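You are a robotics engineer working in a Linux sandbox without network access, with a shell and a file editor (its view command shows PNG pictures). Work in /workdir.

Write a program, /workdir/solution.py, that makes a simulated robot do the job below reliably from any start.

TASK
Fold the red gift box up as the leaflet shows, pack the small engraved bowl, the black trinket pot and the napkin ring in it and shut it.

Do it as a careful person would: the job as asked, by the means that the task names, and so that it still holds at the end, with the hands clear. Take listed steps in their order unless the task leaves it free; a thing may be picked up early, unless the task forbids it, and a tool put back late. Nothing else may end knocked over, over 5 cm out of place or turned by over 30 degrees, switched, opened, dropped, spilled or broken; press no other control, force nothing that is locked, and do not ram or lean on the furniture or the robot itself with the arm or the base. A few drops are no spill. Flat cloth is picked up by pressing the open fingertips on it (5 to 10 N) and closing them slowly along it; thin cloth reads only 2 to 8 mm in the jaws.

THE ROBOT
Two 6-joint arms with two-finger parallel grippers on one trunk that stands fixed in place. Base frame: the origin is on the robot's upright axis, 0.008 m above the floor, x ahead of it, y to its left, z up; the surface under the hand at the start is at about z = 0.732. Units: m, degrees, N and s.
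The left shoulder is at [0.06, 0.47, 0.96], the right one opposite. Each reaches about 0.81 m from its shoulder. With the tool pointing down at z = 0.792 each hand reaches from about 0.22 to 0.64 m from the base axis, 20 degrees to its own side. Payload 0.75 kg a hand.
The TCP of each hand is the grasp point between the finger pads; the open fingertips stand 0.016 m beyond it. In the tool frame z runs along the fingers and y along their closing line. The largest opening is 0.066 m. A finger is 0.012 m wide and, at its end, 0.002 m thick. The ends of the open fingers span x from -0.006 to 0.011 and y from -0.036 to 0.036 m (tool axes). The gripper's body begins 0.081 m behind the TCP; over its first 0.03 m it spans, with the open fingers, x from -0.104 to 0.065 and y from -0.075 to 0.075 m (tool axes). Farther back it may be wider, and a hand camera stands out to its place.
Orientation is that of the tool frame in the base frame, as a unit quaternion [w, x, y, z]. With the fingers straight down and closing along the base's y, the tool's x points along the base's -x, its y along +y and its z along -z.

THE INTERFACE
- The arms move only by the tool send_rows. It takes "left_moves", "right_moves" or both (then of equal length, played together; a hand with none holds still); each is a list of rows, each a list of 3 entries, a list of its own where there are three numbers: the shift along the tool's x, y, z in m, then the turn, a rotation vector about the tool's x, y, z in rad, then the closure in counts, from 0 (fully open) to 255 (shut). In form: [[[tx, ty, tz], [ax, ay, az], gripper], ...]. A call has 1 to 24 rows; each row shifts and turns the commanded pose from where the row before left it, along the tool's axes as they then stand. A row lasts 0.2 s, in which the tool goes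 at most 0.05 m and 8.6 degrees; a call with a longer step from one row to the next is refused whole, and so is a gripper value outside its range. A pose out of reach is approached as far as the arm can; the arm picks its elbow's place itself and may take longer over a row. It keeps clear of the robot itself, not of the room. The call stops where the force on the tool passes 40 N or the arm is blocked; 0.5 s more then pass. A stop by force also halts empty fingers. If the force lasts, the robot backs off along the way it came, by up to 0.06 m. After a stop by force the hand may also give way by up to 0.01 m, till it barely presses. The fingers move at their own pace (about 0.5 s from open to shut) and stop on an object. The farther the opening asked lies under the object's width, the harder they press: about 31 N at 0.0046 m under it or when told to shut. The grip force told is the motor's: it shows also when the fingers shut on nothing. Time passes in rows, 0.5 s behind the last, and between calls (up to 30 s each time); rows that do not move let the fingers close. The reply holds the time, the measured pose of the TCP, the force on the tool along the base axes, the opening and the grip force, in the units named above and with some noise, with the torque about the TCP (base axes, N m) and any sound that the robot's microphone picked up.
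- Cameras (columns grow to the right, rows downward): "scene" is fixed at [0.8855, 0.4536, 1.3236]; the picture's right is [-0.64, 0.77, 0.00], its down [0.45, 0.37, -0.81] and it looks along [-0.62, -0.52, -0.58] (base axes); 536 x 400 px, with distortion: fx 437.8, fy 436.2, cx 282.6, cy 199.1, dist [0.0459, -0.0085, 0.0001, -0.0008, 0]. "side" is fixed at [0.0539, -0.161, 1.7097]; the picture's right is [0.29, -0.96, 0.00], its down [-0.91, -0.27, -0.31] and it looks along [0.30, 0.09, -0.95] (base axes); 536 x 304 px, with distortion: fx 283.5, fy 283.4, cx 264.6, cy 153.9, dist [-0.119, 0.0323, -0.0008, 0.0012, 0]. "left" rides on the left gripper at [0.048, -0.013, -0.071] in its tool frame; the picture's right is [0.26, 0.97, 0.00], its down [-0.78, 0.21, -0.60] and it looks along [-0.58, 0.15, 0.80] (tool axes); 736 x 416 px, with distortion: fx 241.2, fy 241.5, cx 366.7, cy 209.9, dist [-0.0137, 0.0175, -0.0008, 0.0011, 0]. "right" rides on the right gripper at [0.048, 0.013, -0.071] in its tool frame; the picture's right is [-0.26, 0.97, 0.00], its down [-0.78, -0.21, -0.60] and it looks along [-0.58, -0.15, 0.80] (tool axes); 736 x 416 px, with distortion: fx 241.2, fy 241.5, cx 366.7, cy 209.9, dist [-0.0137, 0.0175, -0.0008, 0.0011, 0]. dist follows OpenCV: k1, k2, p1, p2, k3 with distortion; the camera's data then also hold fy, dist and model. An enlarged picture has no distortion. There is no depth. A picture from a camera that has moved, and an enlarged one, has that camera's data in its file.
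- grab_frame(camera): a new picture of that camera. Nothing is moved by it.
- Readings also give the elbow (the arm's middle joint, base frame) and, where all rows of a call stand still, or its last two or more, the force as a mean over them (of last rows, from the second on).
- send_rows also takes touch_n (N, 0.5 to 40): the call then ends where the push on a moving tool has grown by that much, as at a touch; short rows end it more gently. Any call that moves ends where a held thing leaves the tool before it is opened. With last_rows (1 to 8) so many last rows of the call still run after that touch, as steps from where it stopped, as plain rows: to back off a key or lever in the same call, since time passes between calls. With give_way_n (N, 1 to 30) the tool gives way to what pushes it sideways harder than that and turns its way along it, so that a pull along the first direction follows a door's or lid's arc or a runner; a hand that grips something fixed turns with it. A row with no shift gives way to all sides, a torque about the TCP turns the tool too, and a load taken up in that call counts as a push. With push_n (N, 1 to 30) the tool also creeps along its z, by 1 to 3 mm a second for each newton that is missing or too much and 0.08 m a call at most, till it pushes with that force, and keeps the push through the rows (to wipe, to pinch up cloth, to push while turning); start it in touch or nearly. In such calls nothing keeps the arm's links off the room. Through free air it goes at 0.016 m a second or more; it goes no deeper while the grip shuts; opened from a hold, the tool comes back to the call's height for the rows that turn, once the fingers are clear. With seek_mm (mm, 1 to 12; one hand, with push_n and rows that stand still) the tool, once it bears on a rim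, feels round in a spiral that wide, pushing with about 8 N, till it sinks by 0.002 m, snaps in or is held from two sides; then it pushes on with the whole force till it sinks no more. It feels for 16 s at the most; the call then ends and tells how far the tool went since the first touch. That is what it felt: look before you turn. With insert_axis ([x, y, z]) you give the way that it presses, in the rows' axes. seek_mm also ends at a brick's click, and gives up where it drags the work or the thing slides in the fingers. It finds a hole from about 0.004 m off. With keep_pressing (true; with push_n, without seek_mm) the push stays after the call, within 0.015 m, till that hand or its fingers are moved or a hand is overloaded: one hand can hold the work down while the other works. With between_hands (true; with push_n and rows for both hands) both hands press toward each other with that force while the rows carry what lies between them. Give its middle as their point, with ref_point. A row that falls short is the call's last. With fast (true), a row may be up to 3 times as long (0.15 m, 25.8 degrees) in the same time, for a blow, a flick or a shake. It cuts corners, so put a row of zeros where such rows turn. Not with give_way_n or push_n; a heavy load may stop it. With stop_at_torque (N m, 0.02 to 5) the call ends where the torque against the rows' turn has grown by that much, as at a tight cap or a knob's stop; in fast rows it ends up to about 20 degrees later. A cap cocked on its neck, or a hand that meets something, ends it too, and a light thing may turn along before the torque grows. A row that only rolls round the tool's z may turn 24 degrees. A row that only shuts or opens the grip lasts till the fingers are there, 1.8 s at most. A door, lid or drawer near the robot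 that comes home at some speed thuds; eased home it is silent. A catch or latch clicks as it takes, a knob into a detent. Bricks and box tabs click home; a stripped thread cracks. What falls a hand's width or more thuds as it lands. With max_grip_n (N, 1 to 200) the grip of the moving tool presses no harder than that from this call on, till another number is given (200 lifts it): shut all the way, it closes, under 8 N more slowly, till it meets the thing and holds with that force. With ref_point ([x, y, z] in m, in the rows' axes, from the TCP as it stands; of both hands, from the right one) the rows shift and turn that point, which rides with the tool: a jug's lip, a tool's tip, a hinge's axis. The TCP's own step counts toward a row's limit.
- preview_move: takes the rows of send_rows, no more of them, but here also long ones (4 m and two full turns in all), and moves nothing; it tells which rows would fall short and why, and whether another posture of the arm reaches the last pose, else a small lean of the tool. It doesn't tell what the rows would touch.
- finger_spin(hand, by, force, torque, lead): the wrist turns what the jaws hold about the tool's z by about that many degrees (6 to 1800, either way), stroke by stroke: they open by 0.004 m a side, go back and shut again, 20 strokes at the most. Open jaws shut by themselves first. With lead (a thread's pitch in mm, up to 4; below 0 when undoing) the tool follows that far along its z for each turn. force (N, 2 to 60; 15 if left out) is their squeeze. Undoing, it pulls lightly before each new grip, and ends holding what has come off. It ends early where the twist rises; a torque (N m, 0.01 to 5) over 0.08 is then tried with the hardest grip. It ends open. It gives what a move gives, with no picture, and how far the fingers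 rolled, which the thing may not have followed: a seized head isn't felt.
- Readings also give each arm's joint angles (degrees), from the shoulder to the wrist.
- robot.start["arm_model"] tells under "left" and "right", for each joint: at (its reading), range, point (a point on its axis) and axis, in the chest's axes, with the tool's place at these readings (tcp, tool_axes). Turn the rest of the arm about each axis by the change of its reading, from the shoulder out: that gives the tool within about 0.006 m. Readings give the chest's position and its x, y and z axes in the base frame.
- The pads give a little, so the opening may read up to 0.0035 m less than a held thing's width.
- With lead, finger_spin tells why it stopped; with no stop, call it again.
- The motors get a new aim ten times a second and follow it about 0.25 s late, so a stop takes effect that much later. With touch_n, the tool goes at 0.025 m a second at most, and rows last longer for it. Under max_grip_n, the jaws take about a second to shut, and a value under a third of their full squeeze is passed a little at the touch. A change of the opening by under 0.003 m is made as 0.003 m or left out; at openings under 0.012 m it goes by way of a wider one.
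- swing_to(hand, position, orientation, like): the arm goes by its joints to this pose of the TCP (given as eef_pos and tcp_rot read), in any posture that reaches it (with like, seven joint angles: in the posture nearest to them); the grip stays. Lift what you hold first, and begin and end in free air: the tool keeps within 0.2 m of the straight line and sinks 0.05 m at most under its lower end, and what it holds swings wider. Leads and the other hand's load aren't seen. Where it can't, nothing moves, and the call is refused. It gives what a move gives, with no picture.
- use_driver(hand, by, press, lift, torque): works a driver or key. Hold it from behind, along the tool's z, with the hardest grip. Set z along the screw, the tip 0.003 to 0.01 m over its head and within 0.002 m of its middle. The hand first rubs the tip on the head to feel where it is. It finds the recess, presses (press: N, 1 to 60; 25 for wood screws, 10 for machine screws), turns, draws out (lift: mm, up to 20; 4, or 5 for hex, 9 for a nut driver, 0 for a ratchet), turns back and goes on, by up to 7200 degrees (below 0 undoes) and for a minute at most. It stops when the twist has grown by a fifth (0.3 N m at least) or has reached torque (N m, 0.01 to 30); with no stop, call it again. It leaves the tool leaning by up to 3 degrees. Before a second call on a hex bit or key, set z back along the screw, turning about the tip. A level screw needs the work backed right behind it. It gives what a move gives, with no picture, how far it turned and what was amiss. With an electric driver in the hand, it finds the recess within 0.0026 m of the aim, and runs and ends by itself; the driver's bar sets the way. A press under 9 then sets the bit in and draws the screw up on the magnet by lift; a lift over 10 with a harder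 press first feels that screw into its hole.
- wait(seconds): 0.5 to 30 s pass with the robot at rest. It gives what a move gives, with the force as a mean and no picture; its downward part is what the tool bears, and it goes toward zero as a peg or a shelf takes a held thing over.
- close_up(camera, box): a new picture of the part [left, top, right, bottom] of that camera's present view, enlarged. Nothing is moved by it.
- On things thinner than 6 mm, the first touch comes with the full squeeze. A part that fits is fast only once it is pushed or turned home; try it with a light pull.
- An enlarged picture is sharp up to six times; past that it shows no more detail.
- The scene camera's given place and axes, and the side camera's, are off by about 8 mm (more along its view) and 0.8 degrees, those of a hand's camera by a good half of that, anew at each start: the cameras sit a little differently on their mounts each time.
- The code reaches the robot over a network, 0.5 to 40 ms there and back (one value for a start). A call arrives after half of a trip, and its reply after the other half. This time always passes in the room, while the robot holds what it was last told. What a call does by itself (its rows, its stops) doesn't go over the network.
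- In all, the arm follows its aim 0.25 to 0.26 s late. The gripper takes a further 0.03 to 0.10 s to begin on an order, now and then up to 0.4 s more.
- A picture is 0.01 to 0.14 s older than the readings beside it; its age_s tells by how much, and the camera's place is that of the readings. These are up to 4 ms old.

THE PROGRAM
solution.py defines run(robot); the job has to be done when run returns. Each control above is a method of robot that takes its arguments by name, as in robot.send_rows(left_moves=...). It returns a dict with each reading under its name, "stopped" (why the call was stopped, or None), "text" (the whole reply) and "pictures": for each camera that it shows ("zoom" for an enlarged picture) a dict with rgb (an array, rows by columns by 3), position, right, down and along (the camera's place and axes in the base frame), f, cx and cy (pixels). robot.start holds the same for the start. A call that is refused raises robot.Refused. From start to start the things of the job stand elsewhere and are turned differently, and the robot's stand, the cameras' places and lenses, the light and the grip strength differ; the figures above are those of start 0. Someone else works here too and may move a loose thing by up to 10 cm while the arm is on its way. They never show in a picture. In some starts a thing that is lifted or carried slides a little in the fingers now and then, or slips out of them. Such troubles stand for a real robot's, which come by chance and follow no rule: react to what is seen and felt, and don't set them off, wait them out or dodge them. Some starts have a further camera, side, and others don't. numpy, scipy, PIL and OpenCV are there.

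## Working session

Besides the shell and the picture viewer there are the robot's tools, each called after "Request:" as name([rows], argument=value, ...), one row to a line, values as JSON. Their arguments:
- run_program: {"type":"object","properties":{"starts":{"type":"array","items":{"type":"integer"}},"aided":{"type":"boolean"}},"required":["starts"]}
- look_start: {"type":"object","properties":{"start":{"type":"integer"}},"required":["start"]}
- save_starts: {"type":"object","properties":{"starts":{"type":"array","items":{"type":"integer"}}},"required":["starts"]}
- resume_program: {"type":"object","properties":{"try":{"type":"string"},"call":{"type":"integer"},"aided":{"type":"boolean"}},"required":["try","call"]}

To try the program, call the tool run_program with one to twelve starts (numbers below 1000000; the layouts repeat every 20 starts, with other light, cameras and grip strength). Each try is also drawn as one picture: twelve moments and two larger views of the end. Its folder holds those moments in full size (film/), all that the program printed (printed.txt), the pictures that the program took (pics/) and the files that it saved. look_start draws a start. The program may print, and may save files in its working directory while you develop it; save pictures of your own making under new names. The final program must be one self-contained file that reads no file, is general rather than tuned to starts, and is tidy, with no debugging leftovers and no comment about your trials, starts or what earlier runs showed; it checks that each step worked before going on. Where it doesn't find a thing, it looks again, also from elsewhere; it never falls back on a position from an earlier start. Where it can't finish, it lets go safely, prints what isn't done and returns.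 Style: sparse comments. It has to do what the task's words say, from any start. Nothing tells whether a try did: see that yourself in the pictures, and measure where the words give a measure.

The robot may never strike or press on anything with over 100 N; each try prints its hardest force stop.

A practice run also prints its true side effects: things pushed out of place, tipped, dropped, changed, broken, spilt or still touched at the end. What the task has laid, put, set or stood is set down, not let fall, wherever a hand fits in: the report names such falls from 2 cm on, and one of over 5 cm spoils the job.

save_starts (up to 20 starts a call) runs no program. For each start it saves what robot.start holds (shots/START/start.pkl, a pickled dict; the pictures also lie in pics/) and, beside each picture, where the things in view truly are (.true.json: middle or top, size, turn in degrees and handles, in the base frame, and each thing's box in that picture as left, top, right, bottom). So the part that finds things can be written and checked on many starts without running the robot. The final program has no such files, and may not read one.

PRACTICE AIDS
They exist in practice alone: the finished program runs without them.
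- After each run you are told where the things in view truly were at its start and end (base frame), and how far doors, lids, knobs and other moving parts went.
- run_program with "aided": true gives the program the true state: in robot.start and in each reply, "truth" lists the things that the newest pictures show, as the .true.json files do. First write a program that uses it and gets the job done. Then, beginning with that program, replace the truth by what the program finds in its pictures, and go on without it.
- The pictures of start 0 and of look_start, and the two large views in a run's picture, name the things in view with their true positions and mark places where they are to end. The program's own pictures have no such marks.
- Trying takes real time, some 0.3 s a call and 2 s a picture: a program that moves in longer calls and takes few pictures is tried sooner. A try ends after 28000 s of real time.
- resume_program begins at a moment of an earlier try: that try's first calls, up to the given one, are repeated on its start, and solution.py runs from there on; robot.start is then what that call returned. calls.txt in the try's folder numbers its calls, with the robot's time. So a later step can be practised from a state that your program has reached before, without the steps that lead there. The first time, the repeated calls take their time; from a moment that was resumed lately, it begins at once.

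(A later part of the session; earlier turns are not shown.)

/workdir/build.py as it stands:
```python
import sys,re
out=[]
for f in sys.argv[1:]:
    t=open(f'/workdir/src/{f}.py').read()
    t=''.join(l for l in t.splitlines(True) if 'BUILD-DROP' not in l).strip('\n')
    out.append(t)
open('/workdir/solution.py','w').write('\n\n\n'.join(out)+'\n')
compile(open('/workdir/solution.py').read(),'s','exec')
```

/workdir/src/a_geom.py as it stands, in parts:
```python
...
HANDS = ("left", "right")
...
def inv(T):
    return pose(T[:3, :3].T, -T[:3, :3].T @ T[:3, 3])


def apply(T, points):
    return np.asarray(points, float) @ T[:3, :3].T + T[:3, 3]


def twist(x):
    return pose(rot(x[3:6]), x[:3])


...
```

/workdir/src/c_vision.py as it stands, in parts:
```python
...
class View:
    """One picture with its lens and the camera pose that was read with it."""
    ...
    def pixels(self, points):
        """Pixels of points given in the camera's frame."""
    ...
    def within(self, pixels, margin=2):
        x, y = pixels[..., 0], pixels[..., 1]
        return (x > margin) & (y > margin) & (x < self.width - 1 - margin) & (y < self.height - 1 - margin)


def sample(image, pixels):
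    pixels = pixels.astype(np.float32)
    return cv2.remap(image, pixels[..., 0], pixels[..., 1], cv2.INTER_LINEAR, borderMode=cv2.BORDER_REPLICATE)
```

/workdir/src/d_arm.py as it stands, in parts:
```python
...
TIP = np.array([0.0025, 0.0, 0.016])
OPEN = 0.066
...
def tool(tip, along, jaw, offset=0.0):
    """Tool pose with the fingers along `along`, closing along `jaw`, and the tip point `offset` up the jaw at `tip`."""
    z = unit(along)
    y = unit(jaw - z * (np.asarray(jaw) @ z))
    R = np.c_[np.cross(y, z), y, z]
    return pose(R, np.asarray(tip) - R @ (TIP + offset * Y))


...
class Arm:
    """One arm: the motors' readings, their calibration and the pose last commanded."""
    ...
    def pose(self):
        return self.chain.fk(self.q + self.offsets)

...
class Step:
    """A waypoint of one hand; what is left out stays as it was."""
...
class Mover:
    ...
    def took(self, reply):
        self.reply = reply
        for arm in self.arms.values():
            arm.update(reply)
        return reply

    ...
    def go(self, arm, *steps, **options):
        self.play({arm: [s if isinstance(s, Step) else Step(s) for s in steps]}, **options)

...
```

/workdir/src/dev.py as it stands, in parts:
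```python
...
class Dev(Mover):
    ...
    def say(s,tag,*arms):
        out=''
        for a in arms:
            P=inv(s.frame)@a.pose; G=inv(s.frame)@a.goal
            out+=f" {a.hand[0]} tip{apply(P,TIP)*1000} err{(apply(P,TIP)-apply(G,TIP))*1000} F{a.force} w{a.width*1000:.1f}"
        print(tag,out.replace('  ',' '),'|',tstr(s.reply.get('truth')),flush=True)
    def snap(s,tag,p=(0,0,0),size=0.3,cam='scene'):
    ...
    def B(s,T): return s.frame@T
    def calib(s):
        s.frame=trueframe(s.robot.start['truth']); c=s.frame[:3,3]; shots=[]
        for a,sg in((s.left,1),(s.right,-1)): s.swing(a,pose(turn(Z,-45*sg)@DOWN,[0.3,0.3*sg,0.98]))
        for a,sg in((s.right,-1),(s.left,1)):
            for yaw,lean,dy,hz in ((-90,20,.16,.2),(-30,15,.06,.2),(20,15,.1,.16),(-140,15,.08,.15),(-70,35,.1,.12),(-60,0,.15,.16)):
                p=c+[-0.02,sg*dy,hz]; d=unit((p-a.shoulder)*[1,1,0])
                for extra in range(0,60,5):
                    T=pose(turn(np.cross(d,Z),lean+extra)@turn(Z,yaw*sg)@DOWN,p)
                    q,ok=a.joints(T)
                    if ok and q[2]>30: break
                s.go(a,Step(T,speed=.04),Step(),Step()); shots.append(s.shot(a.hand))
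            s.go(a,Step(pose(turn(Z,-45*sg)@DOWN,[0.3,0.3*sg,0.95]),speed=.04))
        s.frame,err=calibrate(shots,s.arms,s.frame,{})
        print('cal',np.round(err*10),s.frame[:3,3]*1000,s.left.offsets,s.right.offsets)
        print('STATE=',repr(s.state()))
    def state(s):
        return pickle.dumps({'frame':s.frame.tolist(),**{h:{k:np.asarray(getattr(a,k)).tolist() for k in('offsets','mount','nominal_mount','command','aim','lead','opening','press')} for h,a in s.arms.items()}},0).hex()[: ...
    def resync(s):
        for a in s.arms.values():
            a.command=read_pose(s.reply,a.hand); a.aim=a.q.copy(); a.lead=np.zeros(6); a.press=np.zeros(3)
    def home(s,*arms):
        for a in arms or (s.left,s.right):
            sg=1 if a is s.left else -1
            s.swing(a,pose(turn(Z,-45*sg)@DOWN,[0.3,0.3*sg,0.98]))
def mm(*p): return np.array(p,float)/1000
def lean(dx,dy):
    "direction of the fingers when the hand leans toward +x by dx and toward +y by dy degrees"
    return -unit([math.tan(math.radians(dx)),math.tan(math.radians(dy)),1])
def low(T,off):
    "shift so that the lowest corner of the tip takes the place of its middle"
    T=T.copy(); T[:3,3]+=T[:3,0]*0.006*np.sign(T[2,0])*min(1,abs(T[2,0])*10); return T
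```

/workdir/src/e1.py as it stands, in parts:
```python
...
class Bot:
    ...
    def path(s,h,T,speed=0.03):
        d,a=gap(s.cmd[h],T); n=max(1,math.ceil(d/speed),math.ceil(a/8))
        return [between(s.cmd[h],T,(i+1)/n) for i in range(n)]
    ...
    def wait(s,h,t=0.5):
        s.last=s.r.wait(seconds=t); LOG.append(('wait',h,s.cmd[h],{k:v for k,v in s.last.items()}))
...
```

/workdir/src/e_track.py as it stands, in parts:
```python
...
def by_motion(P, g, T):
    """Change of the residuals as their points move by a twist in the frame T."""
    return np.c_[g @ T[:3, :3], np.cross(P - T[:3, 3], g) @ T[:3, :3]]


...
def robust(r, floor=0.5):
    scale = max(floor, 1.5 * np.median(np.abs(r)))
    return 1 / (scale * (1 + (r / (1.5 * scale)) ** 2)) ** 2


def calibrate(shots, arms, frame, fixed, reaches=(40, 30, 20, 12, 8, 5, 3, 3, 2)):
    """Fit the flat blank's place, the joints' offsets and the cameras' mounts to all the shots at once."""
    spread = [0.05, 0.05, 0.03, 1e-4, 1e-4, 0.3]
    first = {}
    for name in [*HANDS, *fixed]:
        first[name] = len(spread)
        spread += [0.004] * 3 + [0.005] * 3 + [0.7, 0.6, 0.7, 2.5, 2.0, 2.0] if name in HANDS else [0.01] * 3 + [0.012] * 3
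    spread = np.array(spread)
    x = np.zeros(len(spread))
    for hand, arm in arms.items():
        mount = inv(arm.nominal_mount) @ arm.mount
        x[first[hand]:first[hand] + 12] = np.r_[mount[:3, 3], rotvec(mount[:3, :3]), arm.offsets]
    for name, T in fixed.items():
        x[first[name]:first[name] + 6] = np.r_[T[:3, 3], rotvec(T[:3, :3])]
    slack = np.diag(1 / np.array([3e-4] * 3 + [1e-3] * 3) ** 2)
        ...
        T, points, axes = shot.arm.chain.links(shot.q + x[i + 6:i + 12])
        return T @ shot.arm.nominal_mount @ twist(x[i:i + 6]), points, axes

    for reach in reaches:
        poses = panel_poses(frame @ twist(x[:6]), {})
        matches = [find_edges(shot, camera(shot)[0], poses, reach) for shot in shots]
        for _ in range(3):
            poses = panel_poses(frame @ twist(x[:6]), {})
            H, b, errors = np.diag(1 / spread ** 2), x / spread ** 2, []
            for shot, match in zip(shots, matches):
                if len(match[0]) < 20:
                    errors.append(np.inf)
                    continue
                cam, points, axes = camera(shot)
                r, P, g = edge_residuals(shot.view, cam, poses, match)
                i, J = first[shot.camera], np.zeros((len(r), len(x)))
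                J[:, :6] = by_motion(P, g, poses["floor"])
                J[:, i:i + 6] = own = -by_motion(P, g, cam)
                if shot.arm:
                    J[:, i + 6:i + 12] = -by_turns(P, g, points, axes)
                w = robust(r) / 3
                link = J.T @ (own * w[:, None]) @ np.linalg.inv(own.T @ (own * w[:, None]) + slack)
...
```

View /tmp/a.png

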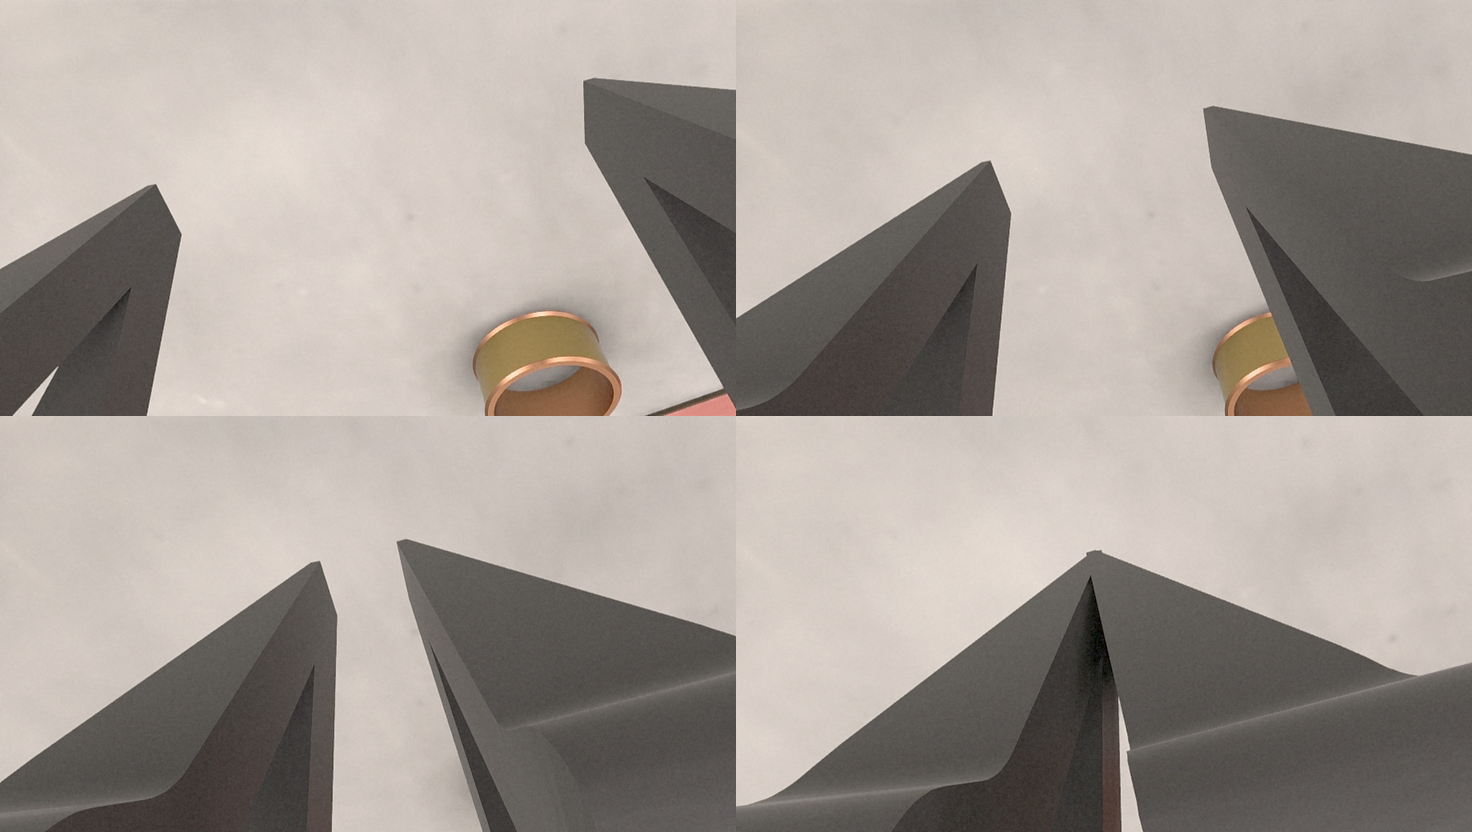

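```bash
cd /workdir && cat > /tmp/t.py <<'E'
import sys,pickle,json; sys.path.insert(0,'src')
from dev import *
from scipy.optimize import least_squares
st=pickle.load(open('shots/12/start.pkl','rb')); a=Arm(st,'right'); np.set_printoptions(precision=2)
obs={(.066,-1):[(156,184),(181,234)],(.033,-1):[(254,160),(275,213)],(.0119,-1):[(320,146),(337,199)],(.066,1):[(584,81),(585,143)],(.033,1):[(467,109),(476,168)],(.0119,1):[(397,126),(410,184)]}
def res(x):
    r=[]
    for (w,s),pp in obs.items():
        for k,p in enumerate(pp):
            c=apply(inv(a.nominal_mount@twist([0,0,0,*x[6:9]])),[x[2*k],s*(w/2-x[4])+x[5],x[2*k+1]]); r+=list(c[:2]/c[2]*610.2+[347.7,252.9]-p)
    return np.r_[r,x[6:9]/.005*.5]
o=least_squares(res,[.008,.016,-.004,.016,0,0,0,0,0]); print(o.x*1000,o.fun)
print(a.nominal_mount[:3,3]*1000)
# silhouettes: all starts
for s in (0,1,2,3,4,5,6,7,12,19):
    st=pickle.load(open(f'shots/{s}/start.pkl','rb')); print(s,st['left_width'],st['right_width'],[st['pictures'][h]['f'] for h in HANDS],Arm(st,'right').nominal_mount[:3,3]*1000,Arm(st,'left').nominal_mount[:3,3]*1000)
ims=[]
for s in range(12):
    st=pickle.load(open(f'shots/{s}/start.pkl','rb'))
    for h in HANDS:
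        v=View(st['pictures'][h]); a=Arm(st,h); im=v.rgb[...,::-1].copy()
        im=cv2.resize(im[110:260,240:500],None,fx=1.5,fy=1.5)
        for sg in(1,-1):
            px=v.pixels(apply(inv(a.nominal_mount),[[.0085,sg*.033,.016],[-.0035,sg*.033,.016]]))
            for p in (px-[240,110])*1.5: cv2.circle(im,tuple(p.astype(int)),2,(0,255,0),-1)
        ims.append(im)
cv2.imwrite('/tmp/a.png',np.vstack([np.hstack(ims[i:i+4]) for i in range(0,24,4)]))
E
python3 /tmp/t.py
```

```text
[ 7.94 13.6  -2.03 13.57  0.01  4.34  0.02  2.55 -3.27] [-0.34  0.13  0.53  0.24  0.04  0.5  -0.09  0.22 -0.26 -1.29  0.13  0.22 -0.62  0.38  0.52  0.32  0.38  0.25  0.47 -0.14 -0.42  0.26 -0.27 -1.12  0.    0.26 -0.33]
[ 47.47  13.23 -70.39]
0 0.066 0.066 [241.2, 241.2] [ 47.72  13.05 -70.76] [ 48.36 -12.23 -70.65]
1 0.0659 0.0659 [241.2, 241.2] [ 47.56  12.73 -70.28] [ 47.98 -12.35 -70.56]
2 0.0659 0.0659 [241.2, 241.2] [ 47.6   13.1  -70.62] [ 48.06 -12.27 -70.59]
3 0.066 0.066 [241.2, 241.2] [ 47.7   13.18 -70.27] [ 48.14 -12.38 -70.4 ]
4 0.0659 0.0659 [241.2, 241.2] [ 47.4   13.02 -70.3 ] [ 48.05 -12.38 -70.42]
5 0.0659 0.0659 [241.2, 241.2] [ 47.37  13.08 -70.35] [ 48.18 -12.52 -70.43]
6 0.0659 0.0659 [241.2, 241.2] [ 47.56  13.01 -70.28] [ 48.24 -12.63 -70.7 ]
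7 0.066 0.066 [241.2, 241.2] [ 47.61  13.2  -70.34] [ 48.1  -12.08 -70.37]
12 0.066 0.066 [241.2, 241.2] [ 47.47  13.23 -70.39] [ 48.05 -12.47 -70.36]
19 0.0659 0.0659 [241.2, 241.2] [ 47.31  13.23 -70.28] [ 47.75 -12.11 -70.46]
```

View /tmp/a.png

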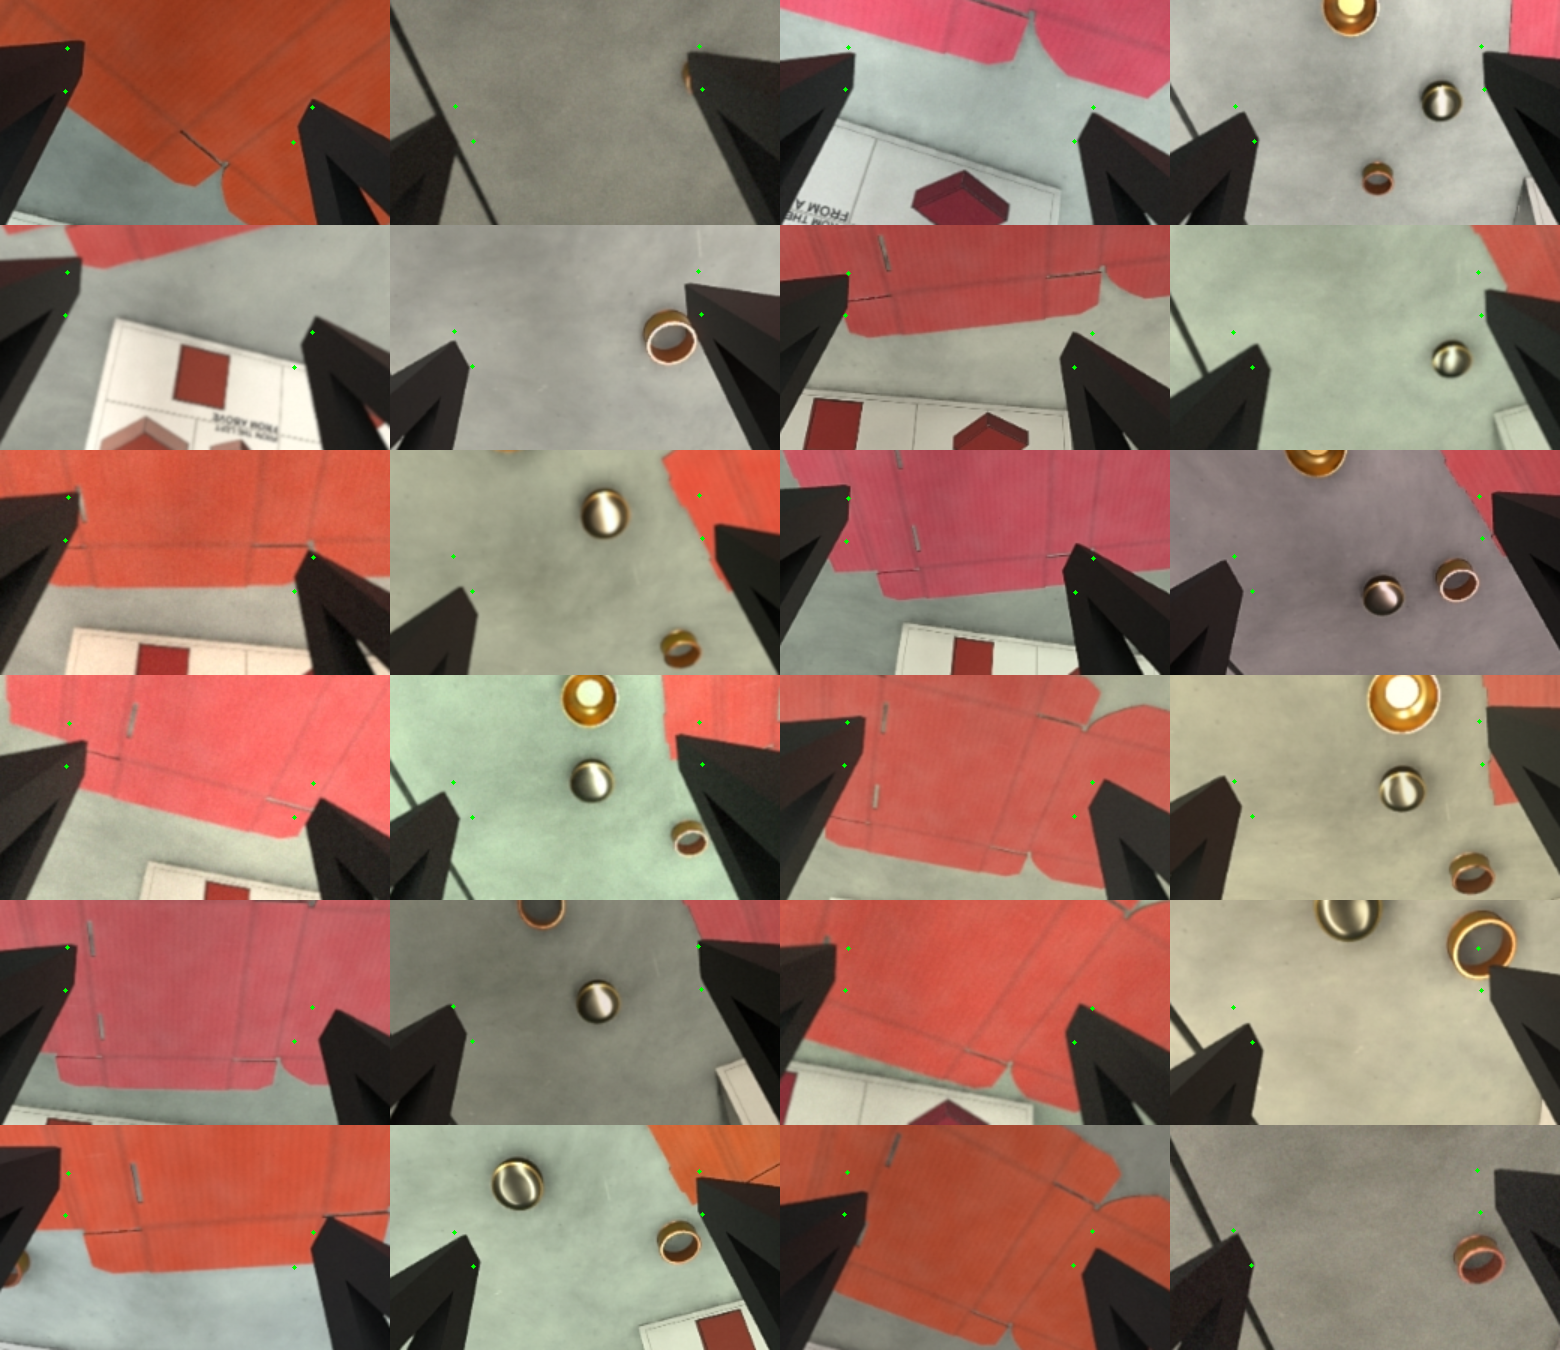

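```bash
cd /workdir && cat > /tmp/t.py <<'E'
import sys,pickle,json; sys.path.insert(0,'src')
from dev import *
from scipy.optimize import least_squares
st=pickle.load(open('shots/12/start.pkl','rb')); a=Arm(st,'right'); np.set_printoptions(precision=2)
def load(n):
    j=json.load(open(f'runs/013_start12/pics/{n}.json')); j['rgb']=cv2.imread(f'runs/013_start12/pics/{n}.png')[...,::-1]; return View(j)
V=[(load('007_zoom'),.066),(load('010_zoom'),.0331),(load('013_zoom'),.0119)]
def lines(x):
    # x: mount(6) then shape
    hw,th,ox,oy,bx,by=x[6:12]
    A=np.array([.0025+hw,0,.016]);B=np.array([.0025-hw,0,.016]);A2=A+[0,th,0]
    return [(A2+np.array([ox,oy,-1])*.002,A2+np.array([ox,oy,-1])*.03),(A*.85+B*.15,A*.15+B*.85),(B+np.array([bx,by,-1])*.002,B+np.array([bx,by,-1])*.03)]
def pts(x,w,s):
    out=[];tan=[]
    for p,q in lines(x):
        for t in np.linspace(0,1,12): out.append(p+(q-p)*t); tan.append(q-p)
    return (np.array(out)+[0,w/2,0])*[1,s,1],np.array(tan)*[1,s,1]
x=np.array([-.0005,-.0043,.0024,0,0,0,.005,.0012,.3,.35,-.25,.05])
cam=lambda x:inv(pose(None,x[:3])@a.nominal_mount@twist([0,0,0,*x[3:6]]))
for reach in (40,25,15,8,4,3,3):
    M=[]
    for v,w in V:
        g=v.smooth[...,0]
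        for s in (1,-1):
            P,t=pts(x,w,s); px=v.pixels(apply(cam(x),P)); tt=v.pixels(apply(cam(x),P+t*1e-3))-px; n=np.c_[tt[:,1],-tt[:,0]]; n/=np.linalg.norm(n,axis=1)[:,None]
            ss=np.arange(-reach-1,reach+1.01,.25); pr=sample(g,px[:,None]+n[:,None]*ss[None,:,None]); d=np.abs(pr[:,8:]-pr[:,:-8]); k=d.argmax(1); ok=(d.max(1)>40)&v.within(px,5)
            M.append((v,w,s,px+n*ss[4:-4][k][:,None],n,ok))
    def res(x):
        return np.concatenate([(((v.pixels(apply(cam(x),pts(x,w,s)[0]))-tg)*n).sum(1))[ok] for v,w,s,tg,n,ok in M]+[x[3:6]/.005*.5])
    o=least_squares(res,x,loss='soft_l1',f_scale=.5,x_scale='jac'); x=o.x
    print(reach,x[:8]*1000,x[8:],np.median(np.abs(o.fun)),len(o.fun))
ims=[]
for v,w in V:
    im=v.rgb[...,::-1].copy()
    for s in(1,-1):
        for p in v.pixels(apply(cam(x),pts(x,w,s)[0])): cv2.circle(im,tuple(p.round().astype(int)),1,(0,255,0),-1)
    ims.append(im)
for n,w in(('006_right',.066),('009_right',.0331),('016_right',0)):
    v=load(n); im=np.clip(255*(v.rgb[...,::-1]/255.)**.6,0,255).astype('uint8').copy()
    for s in(1,-1):
        hw,th,ox,oy,bx,by=x[6:12]
        for d in np.arange(0,.08,.01):
            for P in([.0025+hw+ox*d,th+oy*d,.016-d],[.0025-hw+bx*d,by*d,.016-d],[.0025+hw+ox*d,by*d,.016-d]):
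                p=v.pixels(apply(cam(x),[(np.array(P)+[0,w/2,0])*[1,s,1]]))[0]; cv2.circle(im,tuple(p.round().astype(int)),2,(0,255,0),-1)
    ims.append(im)
cv2.imwrite('/tmp/a.png',np.hstack([np.vstack(ims[:3]),np.vstack(ims[3:])]))
E
python3 /tmp/t.py
```

```text
40 [-0.53 -4.03  2.13  0.44  0.35 -3.37  5.06  1.67] [ 0.2   0.46 -0.34  0.09] 0.24618957273737888 210
25 [-0.47 -4.06  2.14  0.47  0.72 -3.78  5.04  1.75] [ 0.2   0.46 -0.34  0.1 ] 0.2580540432768275 208
15 [-0.41 -4.1   2.11  0.52  1.09 -3.68  5.    1.93] [ 0.2   0.44 -0.34  0.1 ] 0.25007724059952097 208
8 [-0.46 -4.08  2.1   0.67  0.92 -3.65  5.02  1.82] [ 0.2   0.44 -0.34  0.1 ] 0.2692066772500591 208
4 [-0.4  -4.09  2.12  0.29  1.15 -3.66  4.99  1.93] [ 0.2   0.44 -0.34  0.1 ] 0.2455898104582953 208
3 [-0.45 -4.09  2.12  0.54  1.09 -3.57  5.01  1.83] [ 0.2   0.44 -0.34  0.1 ] 0.2510640281594336 208
3 [-0.41 -4.1   2.12  0.35  1.15 -3.66  5.    1.88] [ 0.2   0.45 -0.34  0.1 ] 0.24916474177826187 208
```

View /tmp/a.png

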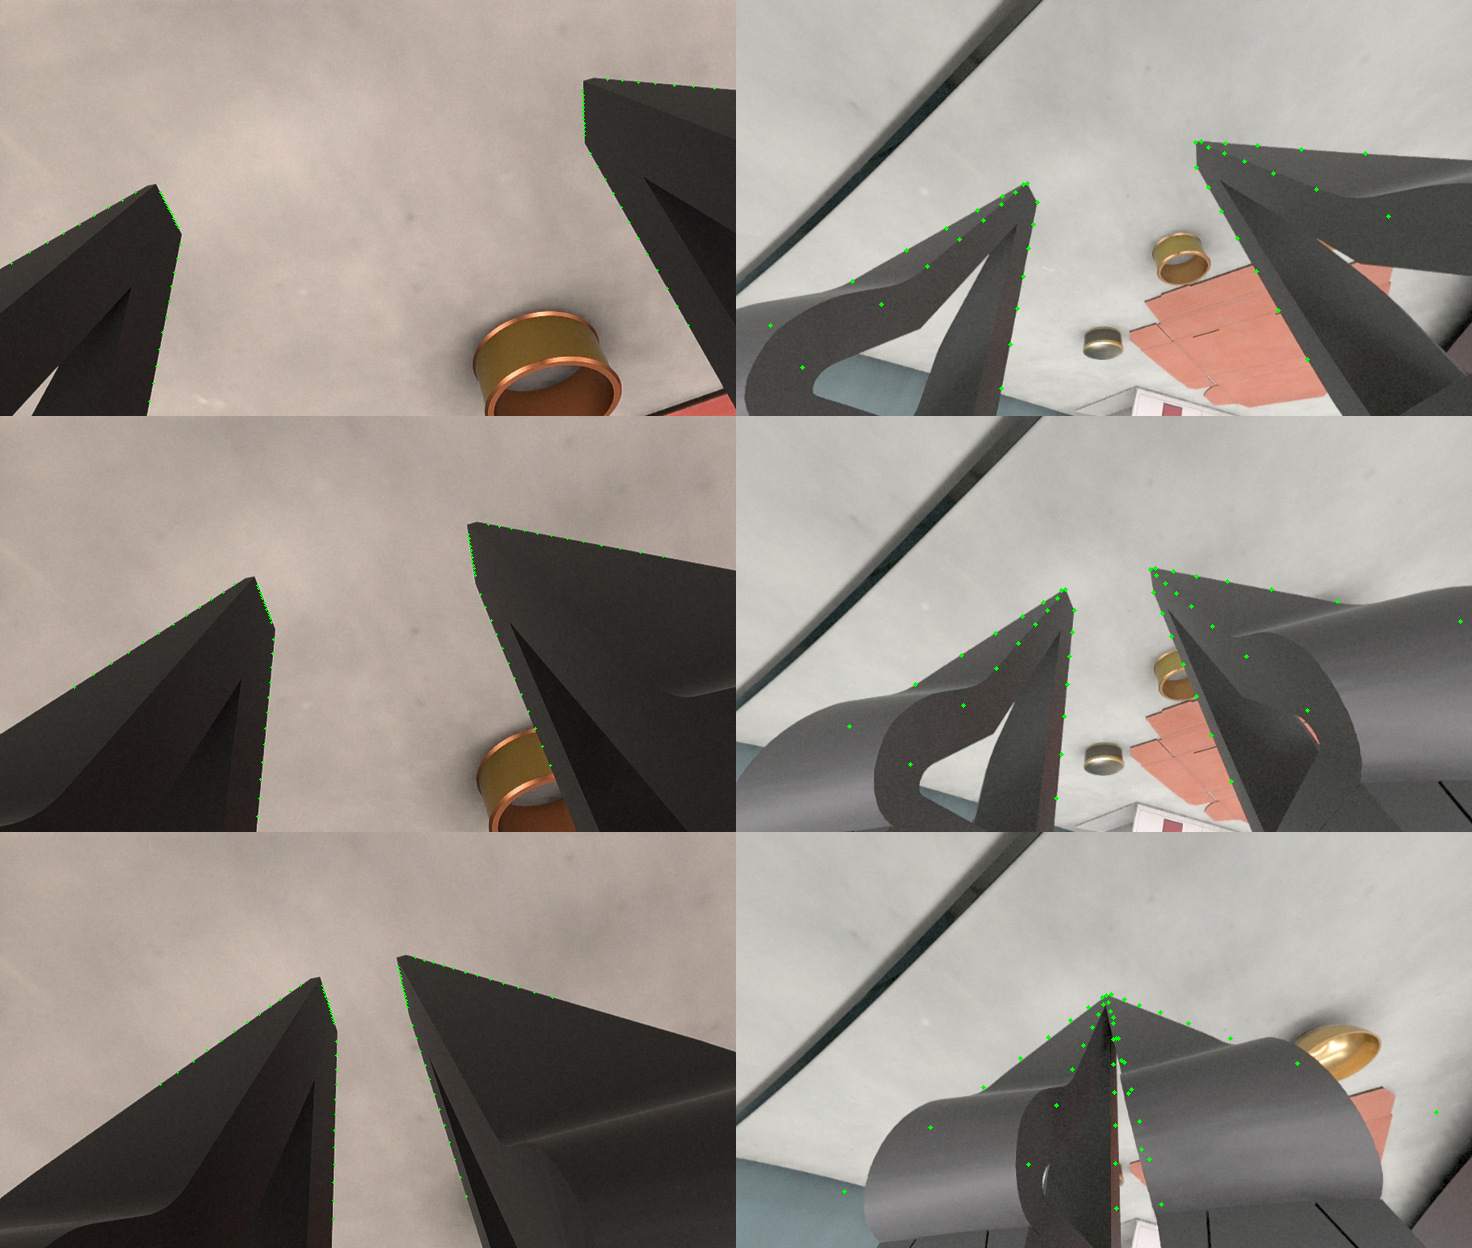

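```bash
cd /workdir && cat > /tmp/t.py <<'E'
import sys,pickle,json,glob; sys.path.insert(0,'src')
from dev import *
np.set_printoptions(precision=2)
def outline(w):
    lines=[((7.5,1.85,16),(.2,.445,-1),3,30),((7.5,0,16),(-1,0,0),2,8),((-2.5,0,16),(-.34,.1,-1),3,30)]
    P=np.array([np.array(p)+np.array(d)*t for p,d,a,b in lines for t in np.linspace(a,b,10)])/1000+[0,w/2,0]
    N=np.repeat([[1,.5,.4],[0,-1,1],[-1,-1,.2]],10,0); D=np.repeat([d for _,d,_,_ in lines],10,0)
    return [np.vstack([A,A*[1,-1,1]]) for A in (P,D,N)]
def fit(v,a,w):
    P,D,N=outline(w); x=np.zeros(6); spread=np.array([.005]*3+[.005]*3)
    for reach in (35,25,15,8,4,3):
        cam=a.nominal_mount@twist(x); pr=lambda P:v.pixels(apply(inv(cam),P))
        px=pr(P); t=pr(P+1e-4*D)-px; n=np.c_[t[:,1],-t[:,0]]; n/=np.linalg.norm(n,axis=1)[:,None]; n*=np.sign(((pr(P+1e-4*N)-px)*n).sum(1))[:,None]
        s=np.arange(-reach-1,reach+1.01,.25); g=sample(v.smooth[...,0],px[:,None]+n[:,None]*s[None,:,None]); d=(g[:,8:]-g[:,:-8]); k=(d/(g[:,:-8]+20)**1.0*(reach>6)+d*(reach<=6)).argmax(1); ok=d[np.arange(len(k)),k]>12
        r=-s[4:-4][k]; G=np.array([((pr(P+1e-5*e)-px)*n).sum(1) for e in np.eye(3)]).T/1e-5; J=-by_motion(P,G,cam)[ok]; r=r[ok]
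        dx=np.zeros(6)
        for i in range(8):
            W=robust(r+J@dx,.3); dx=-np.linalg.solve(J.T@(J*W[:,None])+np.diag(spread**-2),J.T@(W*r)+x/spread**2)
        x+=dx
    return x,np.median(np.abs(r+J@dx)),ok.sum()
for h in HANDS:
    xs=[]
    for f in sorted(glob.glob('shots/*/start.pkl')):
        st=pickle.load(open(f,'rb')); a=Arm(st,h); x,e,n=fit(View(st['pictures'][h]),a,st[h+'_width'])
        xs.append([*((a.nominal_mount@twist(x))[:3,3]-a.nominal_mount[:3,3])*1000,*x[3:]*1000,e,n])
        if '/12/' in f: print(h,np.array(xs[-1]))
    xs=np.array(xs); print(h,'mean',xs.mean(0),'\n sd',xs.std(0),'worst',np.sort(xs[:,6])[-4:])
E
python3 /tmp/t.py
```

```text
left [-1.62  2.29  6.56  2.76  4.8  -6.7   0.17 60.  ]
left mean [-1.02 -0.63 -0.73 -1.66  1.79 -1.44  0.17 60.  ] 
 sd [3.39 3.1  4.52 3.45 2.72 5.14 0.04 0.  ] worst [0.2  0.21 0.21 0.22]
right [-0.69 -3.52  2.36 -0.25 -3.82 -5.38  0.16 59.  ]
right mean [-0.17 -0.44  1.01 -2.66 -2.25  1.21  0.17 59.46] 
 sd [3.97 2.73 3.78 3.11 1.94 5.28 0.04 1.88] worst [0.2  0.22 0.24 0.26]
```

```bash
cd /workdir && python3 - <<'E'
t=open('src/e_track.py').read()
new='''def fit_fingers(view, arm):
    """The camera's place on the hand, from the outline of the open fingers: a twist and its information matrix."""
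    lines = [((7.5, 1.85, 16), (0.2, 0.445, -1), (1, 0.5, 0.4), 3, 30), ((7.5, 0, 16), (-1, 0, 0), (0, -1, 1), 2, 8),
             ((-2.5, 0, 16), (-0.34, 0.1, -1), (-1, -1, 0.2), 3, 30)]
    rows = np.array([[(np.array(p) + t * np.array(d)) / 1000 + arm.width / 2 * Y, d, out]
                     for p, d, out, a, b in lines for t in np.linspace(a, b, 10)])
    P, along, out = np.moveaxis(np.vstack([rows, rows * [1, -1, 1]]), 1, 0)
    x, prior = np.zeros(6), np.eye(6) / 0.005 ** 2
    for reach in (35, 25, 15, 8, 4, 3):
        cam = arm.nominal_mount @ twist(x)
        px, ahead, beside, *moved = (view.pixels(apply(inv(cam), P + 1e-5 * d)) for d in (0, along, out, X, Y, Z))
        n = (ahead - px)[:, ::-1] * [1, -1]
        n *= (np.sign(((beside - px) * n).sum(1)) / np.linalg.norm(n, axis=1))[:, None]
        s = np.arange(-reach - 1, reach + 1.01, 0.25)
        profile = sample(view.smooth[..., 0], px[:, None] + n[:, None] * s[None, :, None])
        rise = profile[:, 8:] - profile[:, :-8]
        best = (rise / (profile[:, :-8] + 20) if reach > 6 else rise).argmax(1)
        ok = rise[np.arange(len(best)), best] > 12
        r = -s[4:-4][best][ok]
        J = -by_motion(P, np.array([((m - px) * n).sum(1) for m in moved]).T / 1e-5, cam)[ok]
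        step = np.zeros(6)
        for _ in range(8):
            w = robust(r + J @ step, 0.3)
            H = J.T @ (J * w[:, None]) + prior
            step = -np.linalg.solve(H, J.T @ (w * r) + prior @ x)
        x += step
    return x, np.linalg.inv(np.linalg.inv(H) * 4 + np.diag([2e-4] * 3 + [5e-4] * 3) ** 2)


def calibrate('''
t=t.replace('def calibrate(',new)
t=t.replace('''            H, b, errors = np.diag(1 / spread ** 2), x / spread ** 2, []
''','''            H, b, errors = np.diag(1 / spread ** 2), x / spread ** 2, []
            for hand, arm in arms.items():
                own, (mount, sure) = slice(first[hand], first[hand] + 6), arm.seen_mount
                H[own, own] += sure
                b[own] += sure @ (x[own] - mount)
''').replace("[0.004] * 3 + [0.005] * 3 + [0.7","[0.02] * 6 + [0.7")
open('src/e_track.py','w').write(t)
t=open('src/dev.py').read()
t=t.replace("c=s.frame[:3,3]; shots=[]","c=s.frame[:3,3]; shots=[]\n        for h,a in s.arms.items(): a.seen_mount=fit_fingers(View(s.robot.start['pictures'][h]),a); a.mount=a.nominal_mount@twist(a.seen_mount[0])")
t=t.replace("        print('STATE=',repr(s.state()))\n","        print('mounts',[((inv(a.nominal_mount)@a.mount)[:3,3]*1000,a.seen_mount[0][:3]*1000) for a in s.arms.values()])\n")
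t=t[:t.index("    def state(s)")]+t[t.index("    def resync"):]
t=t.replace("0.006*np.sign","0.005*np.sign")
open('src/dev.py','w').write(t)
E
cat > src/x.py <<'E'
def run(robot):
    s=Dev(robot); s.calib(); L,R=s.left,s.right
    def lowest(a,off):
        P=inv(s.frame)@a.pose; return apply(P,[[.0075,off,.016],[-.0025,off,.016]])[:,2].min()*1000
    for a,sg,pts in ((R,-1,[(158,-20,10,-35),(158,-20,0,-15),(-158,-20,-8,-25),(0,-215,0,-10),(158,-100,20,-30)]),(L,1,[(158,20,10,35),(-158,20,-8,25),(0,360,0,10),(150,240,20,10),(-150,240,-8,10)])):
        for x,y,tx,ty in pts:
            jaw=sg*X; off=OPEN/2*np.sign(x+1e-6)*sg
            F=lambda z:s.B(low(tool(mm(x,y,z),lean(tx+(5 if x==0 else 0),ty),jaw,off),0))
            try:
                s.go(a,F(60),F(8)); o=[]
                for z in (2,0,-2,-4,-6,-8):
                    s.go(a,Step(F(z),speed=.004),Step()); o.append(lowest(a,off))
                print(a.hand,x,y,np.array(o),a.force)
                s.go(a,F(60))
            except Failed as e: print(e); s.resync()
        s.home(a)
E
python3 build.py a_geom b_model c_vision d_arm e_track dev x
```

```text
(no output)
```

Request:
run_program(starts=[12], aided=true)

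```text
start 12: the program ran to its end; ended at 145 s after 105 calls; force stops 0; side effects: none; picture: runs/014_start12/film.png
truly, at the start (base frame, m): red gift box middle [0.377, -0.009, 0.747], turned 2.0 degrees; small engraved bowl middle [0.304, -0.256, 0.758], turned -94.0 degrees; red gift box inside top [0.377, -0.007, 0.749], turned 2.0 degrees; black trinket pot middle [0.556, -0.155, 0.758], turned 83.0 degrees; napkin ring middle [0.416, -0.265, 0.757], turned -2.0 degrees; red gift box inner wall middle [0.383, -0.181, 0.747], turned to -0.0 degrees (shut 90.0, open 0.0); red gift box back wall middle [0.373, 0.105, 0.747], turned to -0.0 degrees (shut 90.0, open 0.0); red gift box left side middle [0.254, -0.013, 0.747], turned to 0.0 degrees (shut 90.0, open 0.0); red gift box wall top middle [0.382, -0.152, 0.747], turned to -0.0 degrees (shut 90.0, open 0.0); red gift box left back ear middle [0.25, 0.1, 0.747], turned to 0.0 degrees (shut 90.0, open 0.0); red gift box front wall middle [0.381, -0.122, 0.747], turned to -0.0 degrees (shut 90.0, open 0.0); red gift box right side middle [0.5, -0.004, 0.747], turned to 0.0 degrees (shut 90.0, open 0.0); red gift box right back ear middle [0.496, 0.108, 0.747], turned to 0.0 degrees (shut 90.0, open 0.0); red gift box left front ear middle [0.258, -0.125, 0.747], turned to -0.0 degrees (shut 90.0, open 0.0); red gift box right front ear middle [0.504, -0.117, 0.747], turned to -0.0 degrees (shut 90.0, open 0.0); red gift box lid middle [0.369, 0.213, 0.747], turned to 0.0 degrees (shut 90.0, open 0.0)
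truly, at the end (base frame, m): red gift box middle [0.378, -0.007, 0.747], turned 2.0 degrees; small engraved bowl middle [0.303, -0.259, 0.758], turned -94.0 degrees; red gift box inside top [0.378, -0.005, 0.749], turned 2.0 degrees; black trinket pot middle [0.556, -0.155, 0.758], turned 83.0 degrees; napkin ring middle [0.416, -0.265, 0.757], turned -2.0 degrees; red gift box lid flap middle [0.366, 0.318, 0.747], turned to 0.0 degrees (shut 90.0, open 0.0); red gift box left lid wing middle [0.257, 0.214, 0.747], turned to 0.0 degrees (shut 90.0, open 0.0); red gift box lid middle [0.37, 0.214, 0.747], turned to 0.0 degrees (shut 90.0, open 0.0); red gift box inner wall middle [0.385, -0.179, 0.747], turned to -0.0 degrees (shut 90.0, open 0.0); red gift box wall top middle [0.384, -0.15, 0.747], turned to -0.0 degrees (shut 90.0, open 0.0); red gift box left front ear middle [0.26, -0.124, 0.747], turned to 0.0 degrees (shut 90.0, open 0.0); red gift box right lid wing middle [0.482, 0.222, 0.747], turned to 0.0 degrees (shut 90.0, open 0.0); red gift box left back ear middle [0.251, 0.101, 0.747], turned to 0.0 degrees (shut 90.0, open 0.0); red gift box back wall middle [0.374, 0.107, 0.747], turned to -0.0 degrees (shut 90.0, open 0.0); red gift box front wall middle [0.383, -0.12, 0.747], turned to 0.0 degrees (shut 90.0, open 0.0); leaflet middle [0.627, 0.287, 0.878], turned -70.0 degrees
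truly, parts that move: red gift box inner wall turns from 90 (shut) to 0 (open) degrees: -0 at the start, -0 to -0 on the way, -0 at the end; red gift box back wall turns from 90 (shut) to 0 (open) degrees: -0 at the start, -0 to -0 on the way, -0 at the end; red gift box left side turns from 90 (shut) to 0 (open) degrees: 0 at the start, 0 to 0 on the way, -0 at the end; red gift box wall top turns from 90 (shut) to 0 (open) degrees: -0 at the start, -0 to -0 on the way, -0 at the end; red gift box left back ear turns from 90 (shut) to 0 (open) degrees: 0 at the start, 0 to 0 on the way, 0 at the end; red gift box front wall turns from 90 (shut) to 0 (open) degrees: -0 at the start, -0 to -0 on the way, 0 at the end; red gift box right side turns from 90 (shut) to 0 (open) degrees: 0 at the start, 0 to 0 on the way, 0 at the end; red gift box right back ear turns from 90 (shut) to 0 (open) degrees: 0 at the start, 0 to 0 on the way, 0 at the end
cal [2. 2. 5. 6. 4. 3. 3. 5. 5. 3. 2. 4.] [373.7  -5.4 745.4] [-0.1  0.3 -0.2 -0.3  1.9 -2.1] [-0.8  0.   0.3  3.4  0.4  1.3]
mounts [(array([ 1.4, -2.2,  6.4]), array([ 1.8, -2.2,  6.5])), (array([-3.6,  0.1,  2.7]), array([-3.2, -0.2,  2.8]))]
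right 158 -20 [ 3.2  1.8 -0.9 -0.9 -1.  -1. ] [-11.5  -8.8   7.8]
right 158 -20 [1.2 1.1 0.9 1.3 1.1 0.9] [-4.9 -6.7 12.2]
clock: 69.8
left_eef_pos: [0.3007, 0.3004, 0.9507]
left_tcp_rot: [-0.002, 0.383, 0.924, 0.0]
left_force: [4.0, -3.7, 0.8]
left_wrist_torque: [-0.11, -0.09, 0.0]
left_width: 0.066
left_grip_force: 0.0
left_joint angles: [35.1, -7.8, 0.0, 120.4, 0.1, 67.7, -10.1]
left_elbow: [0.075, 0.4597, 1.2651]
right_eef_pos: [0.2449, -0.0291, 0.7918]
right_tcp_rot: [-0.204, 0.721, -0.655, -0.096]
right_force: [1.5, 1.8, 2.9]
right_wrist_torque: [-0.15, 0.08, 0.05]
right_width: 0.066
right_grip_force: 0.1
right_joint angles: [66.0, 28.0, 0.0, 110.8, 11.4, 15.7, -39.9]
right_elbow: [0.1388, -0.2932, 1.1971]
right hand out of reach, approached as far as the arm can: row 14 (row 14: the arm would meet the robot's body; short by 0.014 m and 0.0 degrees)
right joints allow a turn about the tool's z of: [0.0, 0.0]
chest position: [-0.0001, 0.0, 0.96]
chest axes: [[1.0, 0.0, 0.0], [0.0, 1.0, 0.0], [0.0, 0.0, 1.0]]
right 0 -215 [ 0.6 -0.5 -0.6 -0.7 -0.8 -0.9] [-10.   -9.7  25.1]
right 158 -100 [ 4.2  2.3  1.1  1.  -0.6 -0.7] [-12.   -6.8   6.4]
left 158 20 [18.6 16.2 14.7 15.5 13.3  9.5] [-0.9  1.7  3. ]
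left -158 20 [16.6 16.6 16.6 15.6 15.6 15.6] [-0.3 -1.   2.3]
left 0 360 [22.2 20.5 19.4 17.2 14.2 12.5] [1.3 0.8 2.4]
left 150 240 [30.5 29.7 28.4 24.9 24.1 21.1] [-10.2   1.7   8.5]
left -150 240 [20.8 20.6 20.6 18.4 17.1 15.4] [ 0.3 -0.2  3.5]
```

```bash
cd /workdir && python3 - <<'E'
t=open('src/dev.py').read()
t=t.replace("""    def resync(s):
        for a in s.arms.values():""","""    def resync(s,*arms):
        for a in arms:""")
t=t.replace("tip{apply(P,TIP)*1000}","tip{(apply(P,TIP+getattr(a,'side',0)*a.width/2*Y)*1000)}")
open('src/dev.py','w').write(t)
E
cat > src/x.py <<'E'
def run(robot):
    s=Dev(robot); s.calib(); L,R=s.left,s.right; R.side=-1
    H=lambda z:s.B(low(tool(mm(-30,60,z),lean(-5,40),X),0))
    s.go(L,Step(H(80),opening=0),H(10),Step(H(0),speed=.004),Step(force=[0,0,-8]),Step()); s.say('hold',L)
    def F(r,th,dz=0,w=OPEN,tilt=8):
        p=mm(96.5+r*math.cos(math.radians(th)),-20,r*math.sin(math.radians(th))-1.+dz)
        return s.B(low(tool(p,lean(tilt,-25),-X,-w/2),0))
    s.go(R,F(58,0,80),F(58,0,10),Step(F(58,0,-3),speed=.003),Step()); s.say('down',R); s.snap('down',cam='right')
    s.go(R,Step(opening=.05),Step()); s.say('close',R); s.snap('in',cam='right')
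    for th in (3,6,10,20,35,50):
        s.go(R,Step(F(50,th,w=.05),speed=.003),Step()); s.say(th,R)
        if th in(10,35): s.snap(th,(.13,-.02,.02),.15); s.snap(th,cam='right')
    for top in (70,90,110,130,150,170):
        s.go(R,*[Step(F(42,th,w=.05),speed=.008) for th in range(60,top+1,10)],Step()); s.say(f'top{top}',R)
        if top in(90,150): s.snap(top,(.1,-.02,.02),.2)
        s.go(R,*[Step(F(42,th,w=.05),speed=.008) for th in range(top,50,-10)],Step(F(70,25,w=.05),speed=.008)); s.say('back',R)
    s.took(robot.wait(seconds=30)); s.say('wait',R)
    s.go(R,F(70,25,100)); s.go(L,Step(H(80),force=[0,0,0]))
E
python3 build.py a_geom b_model c_vision d_arm e_track dev x
```

```text
(no output)
```

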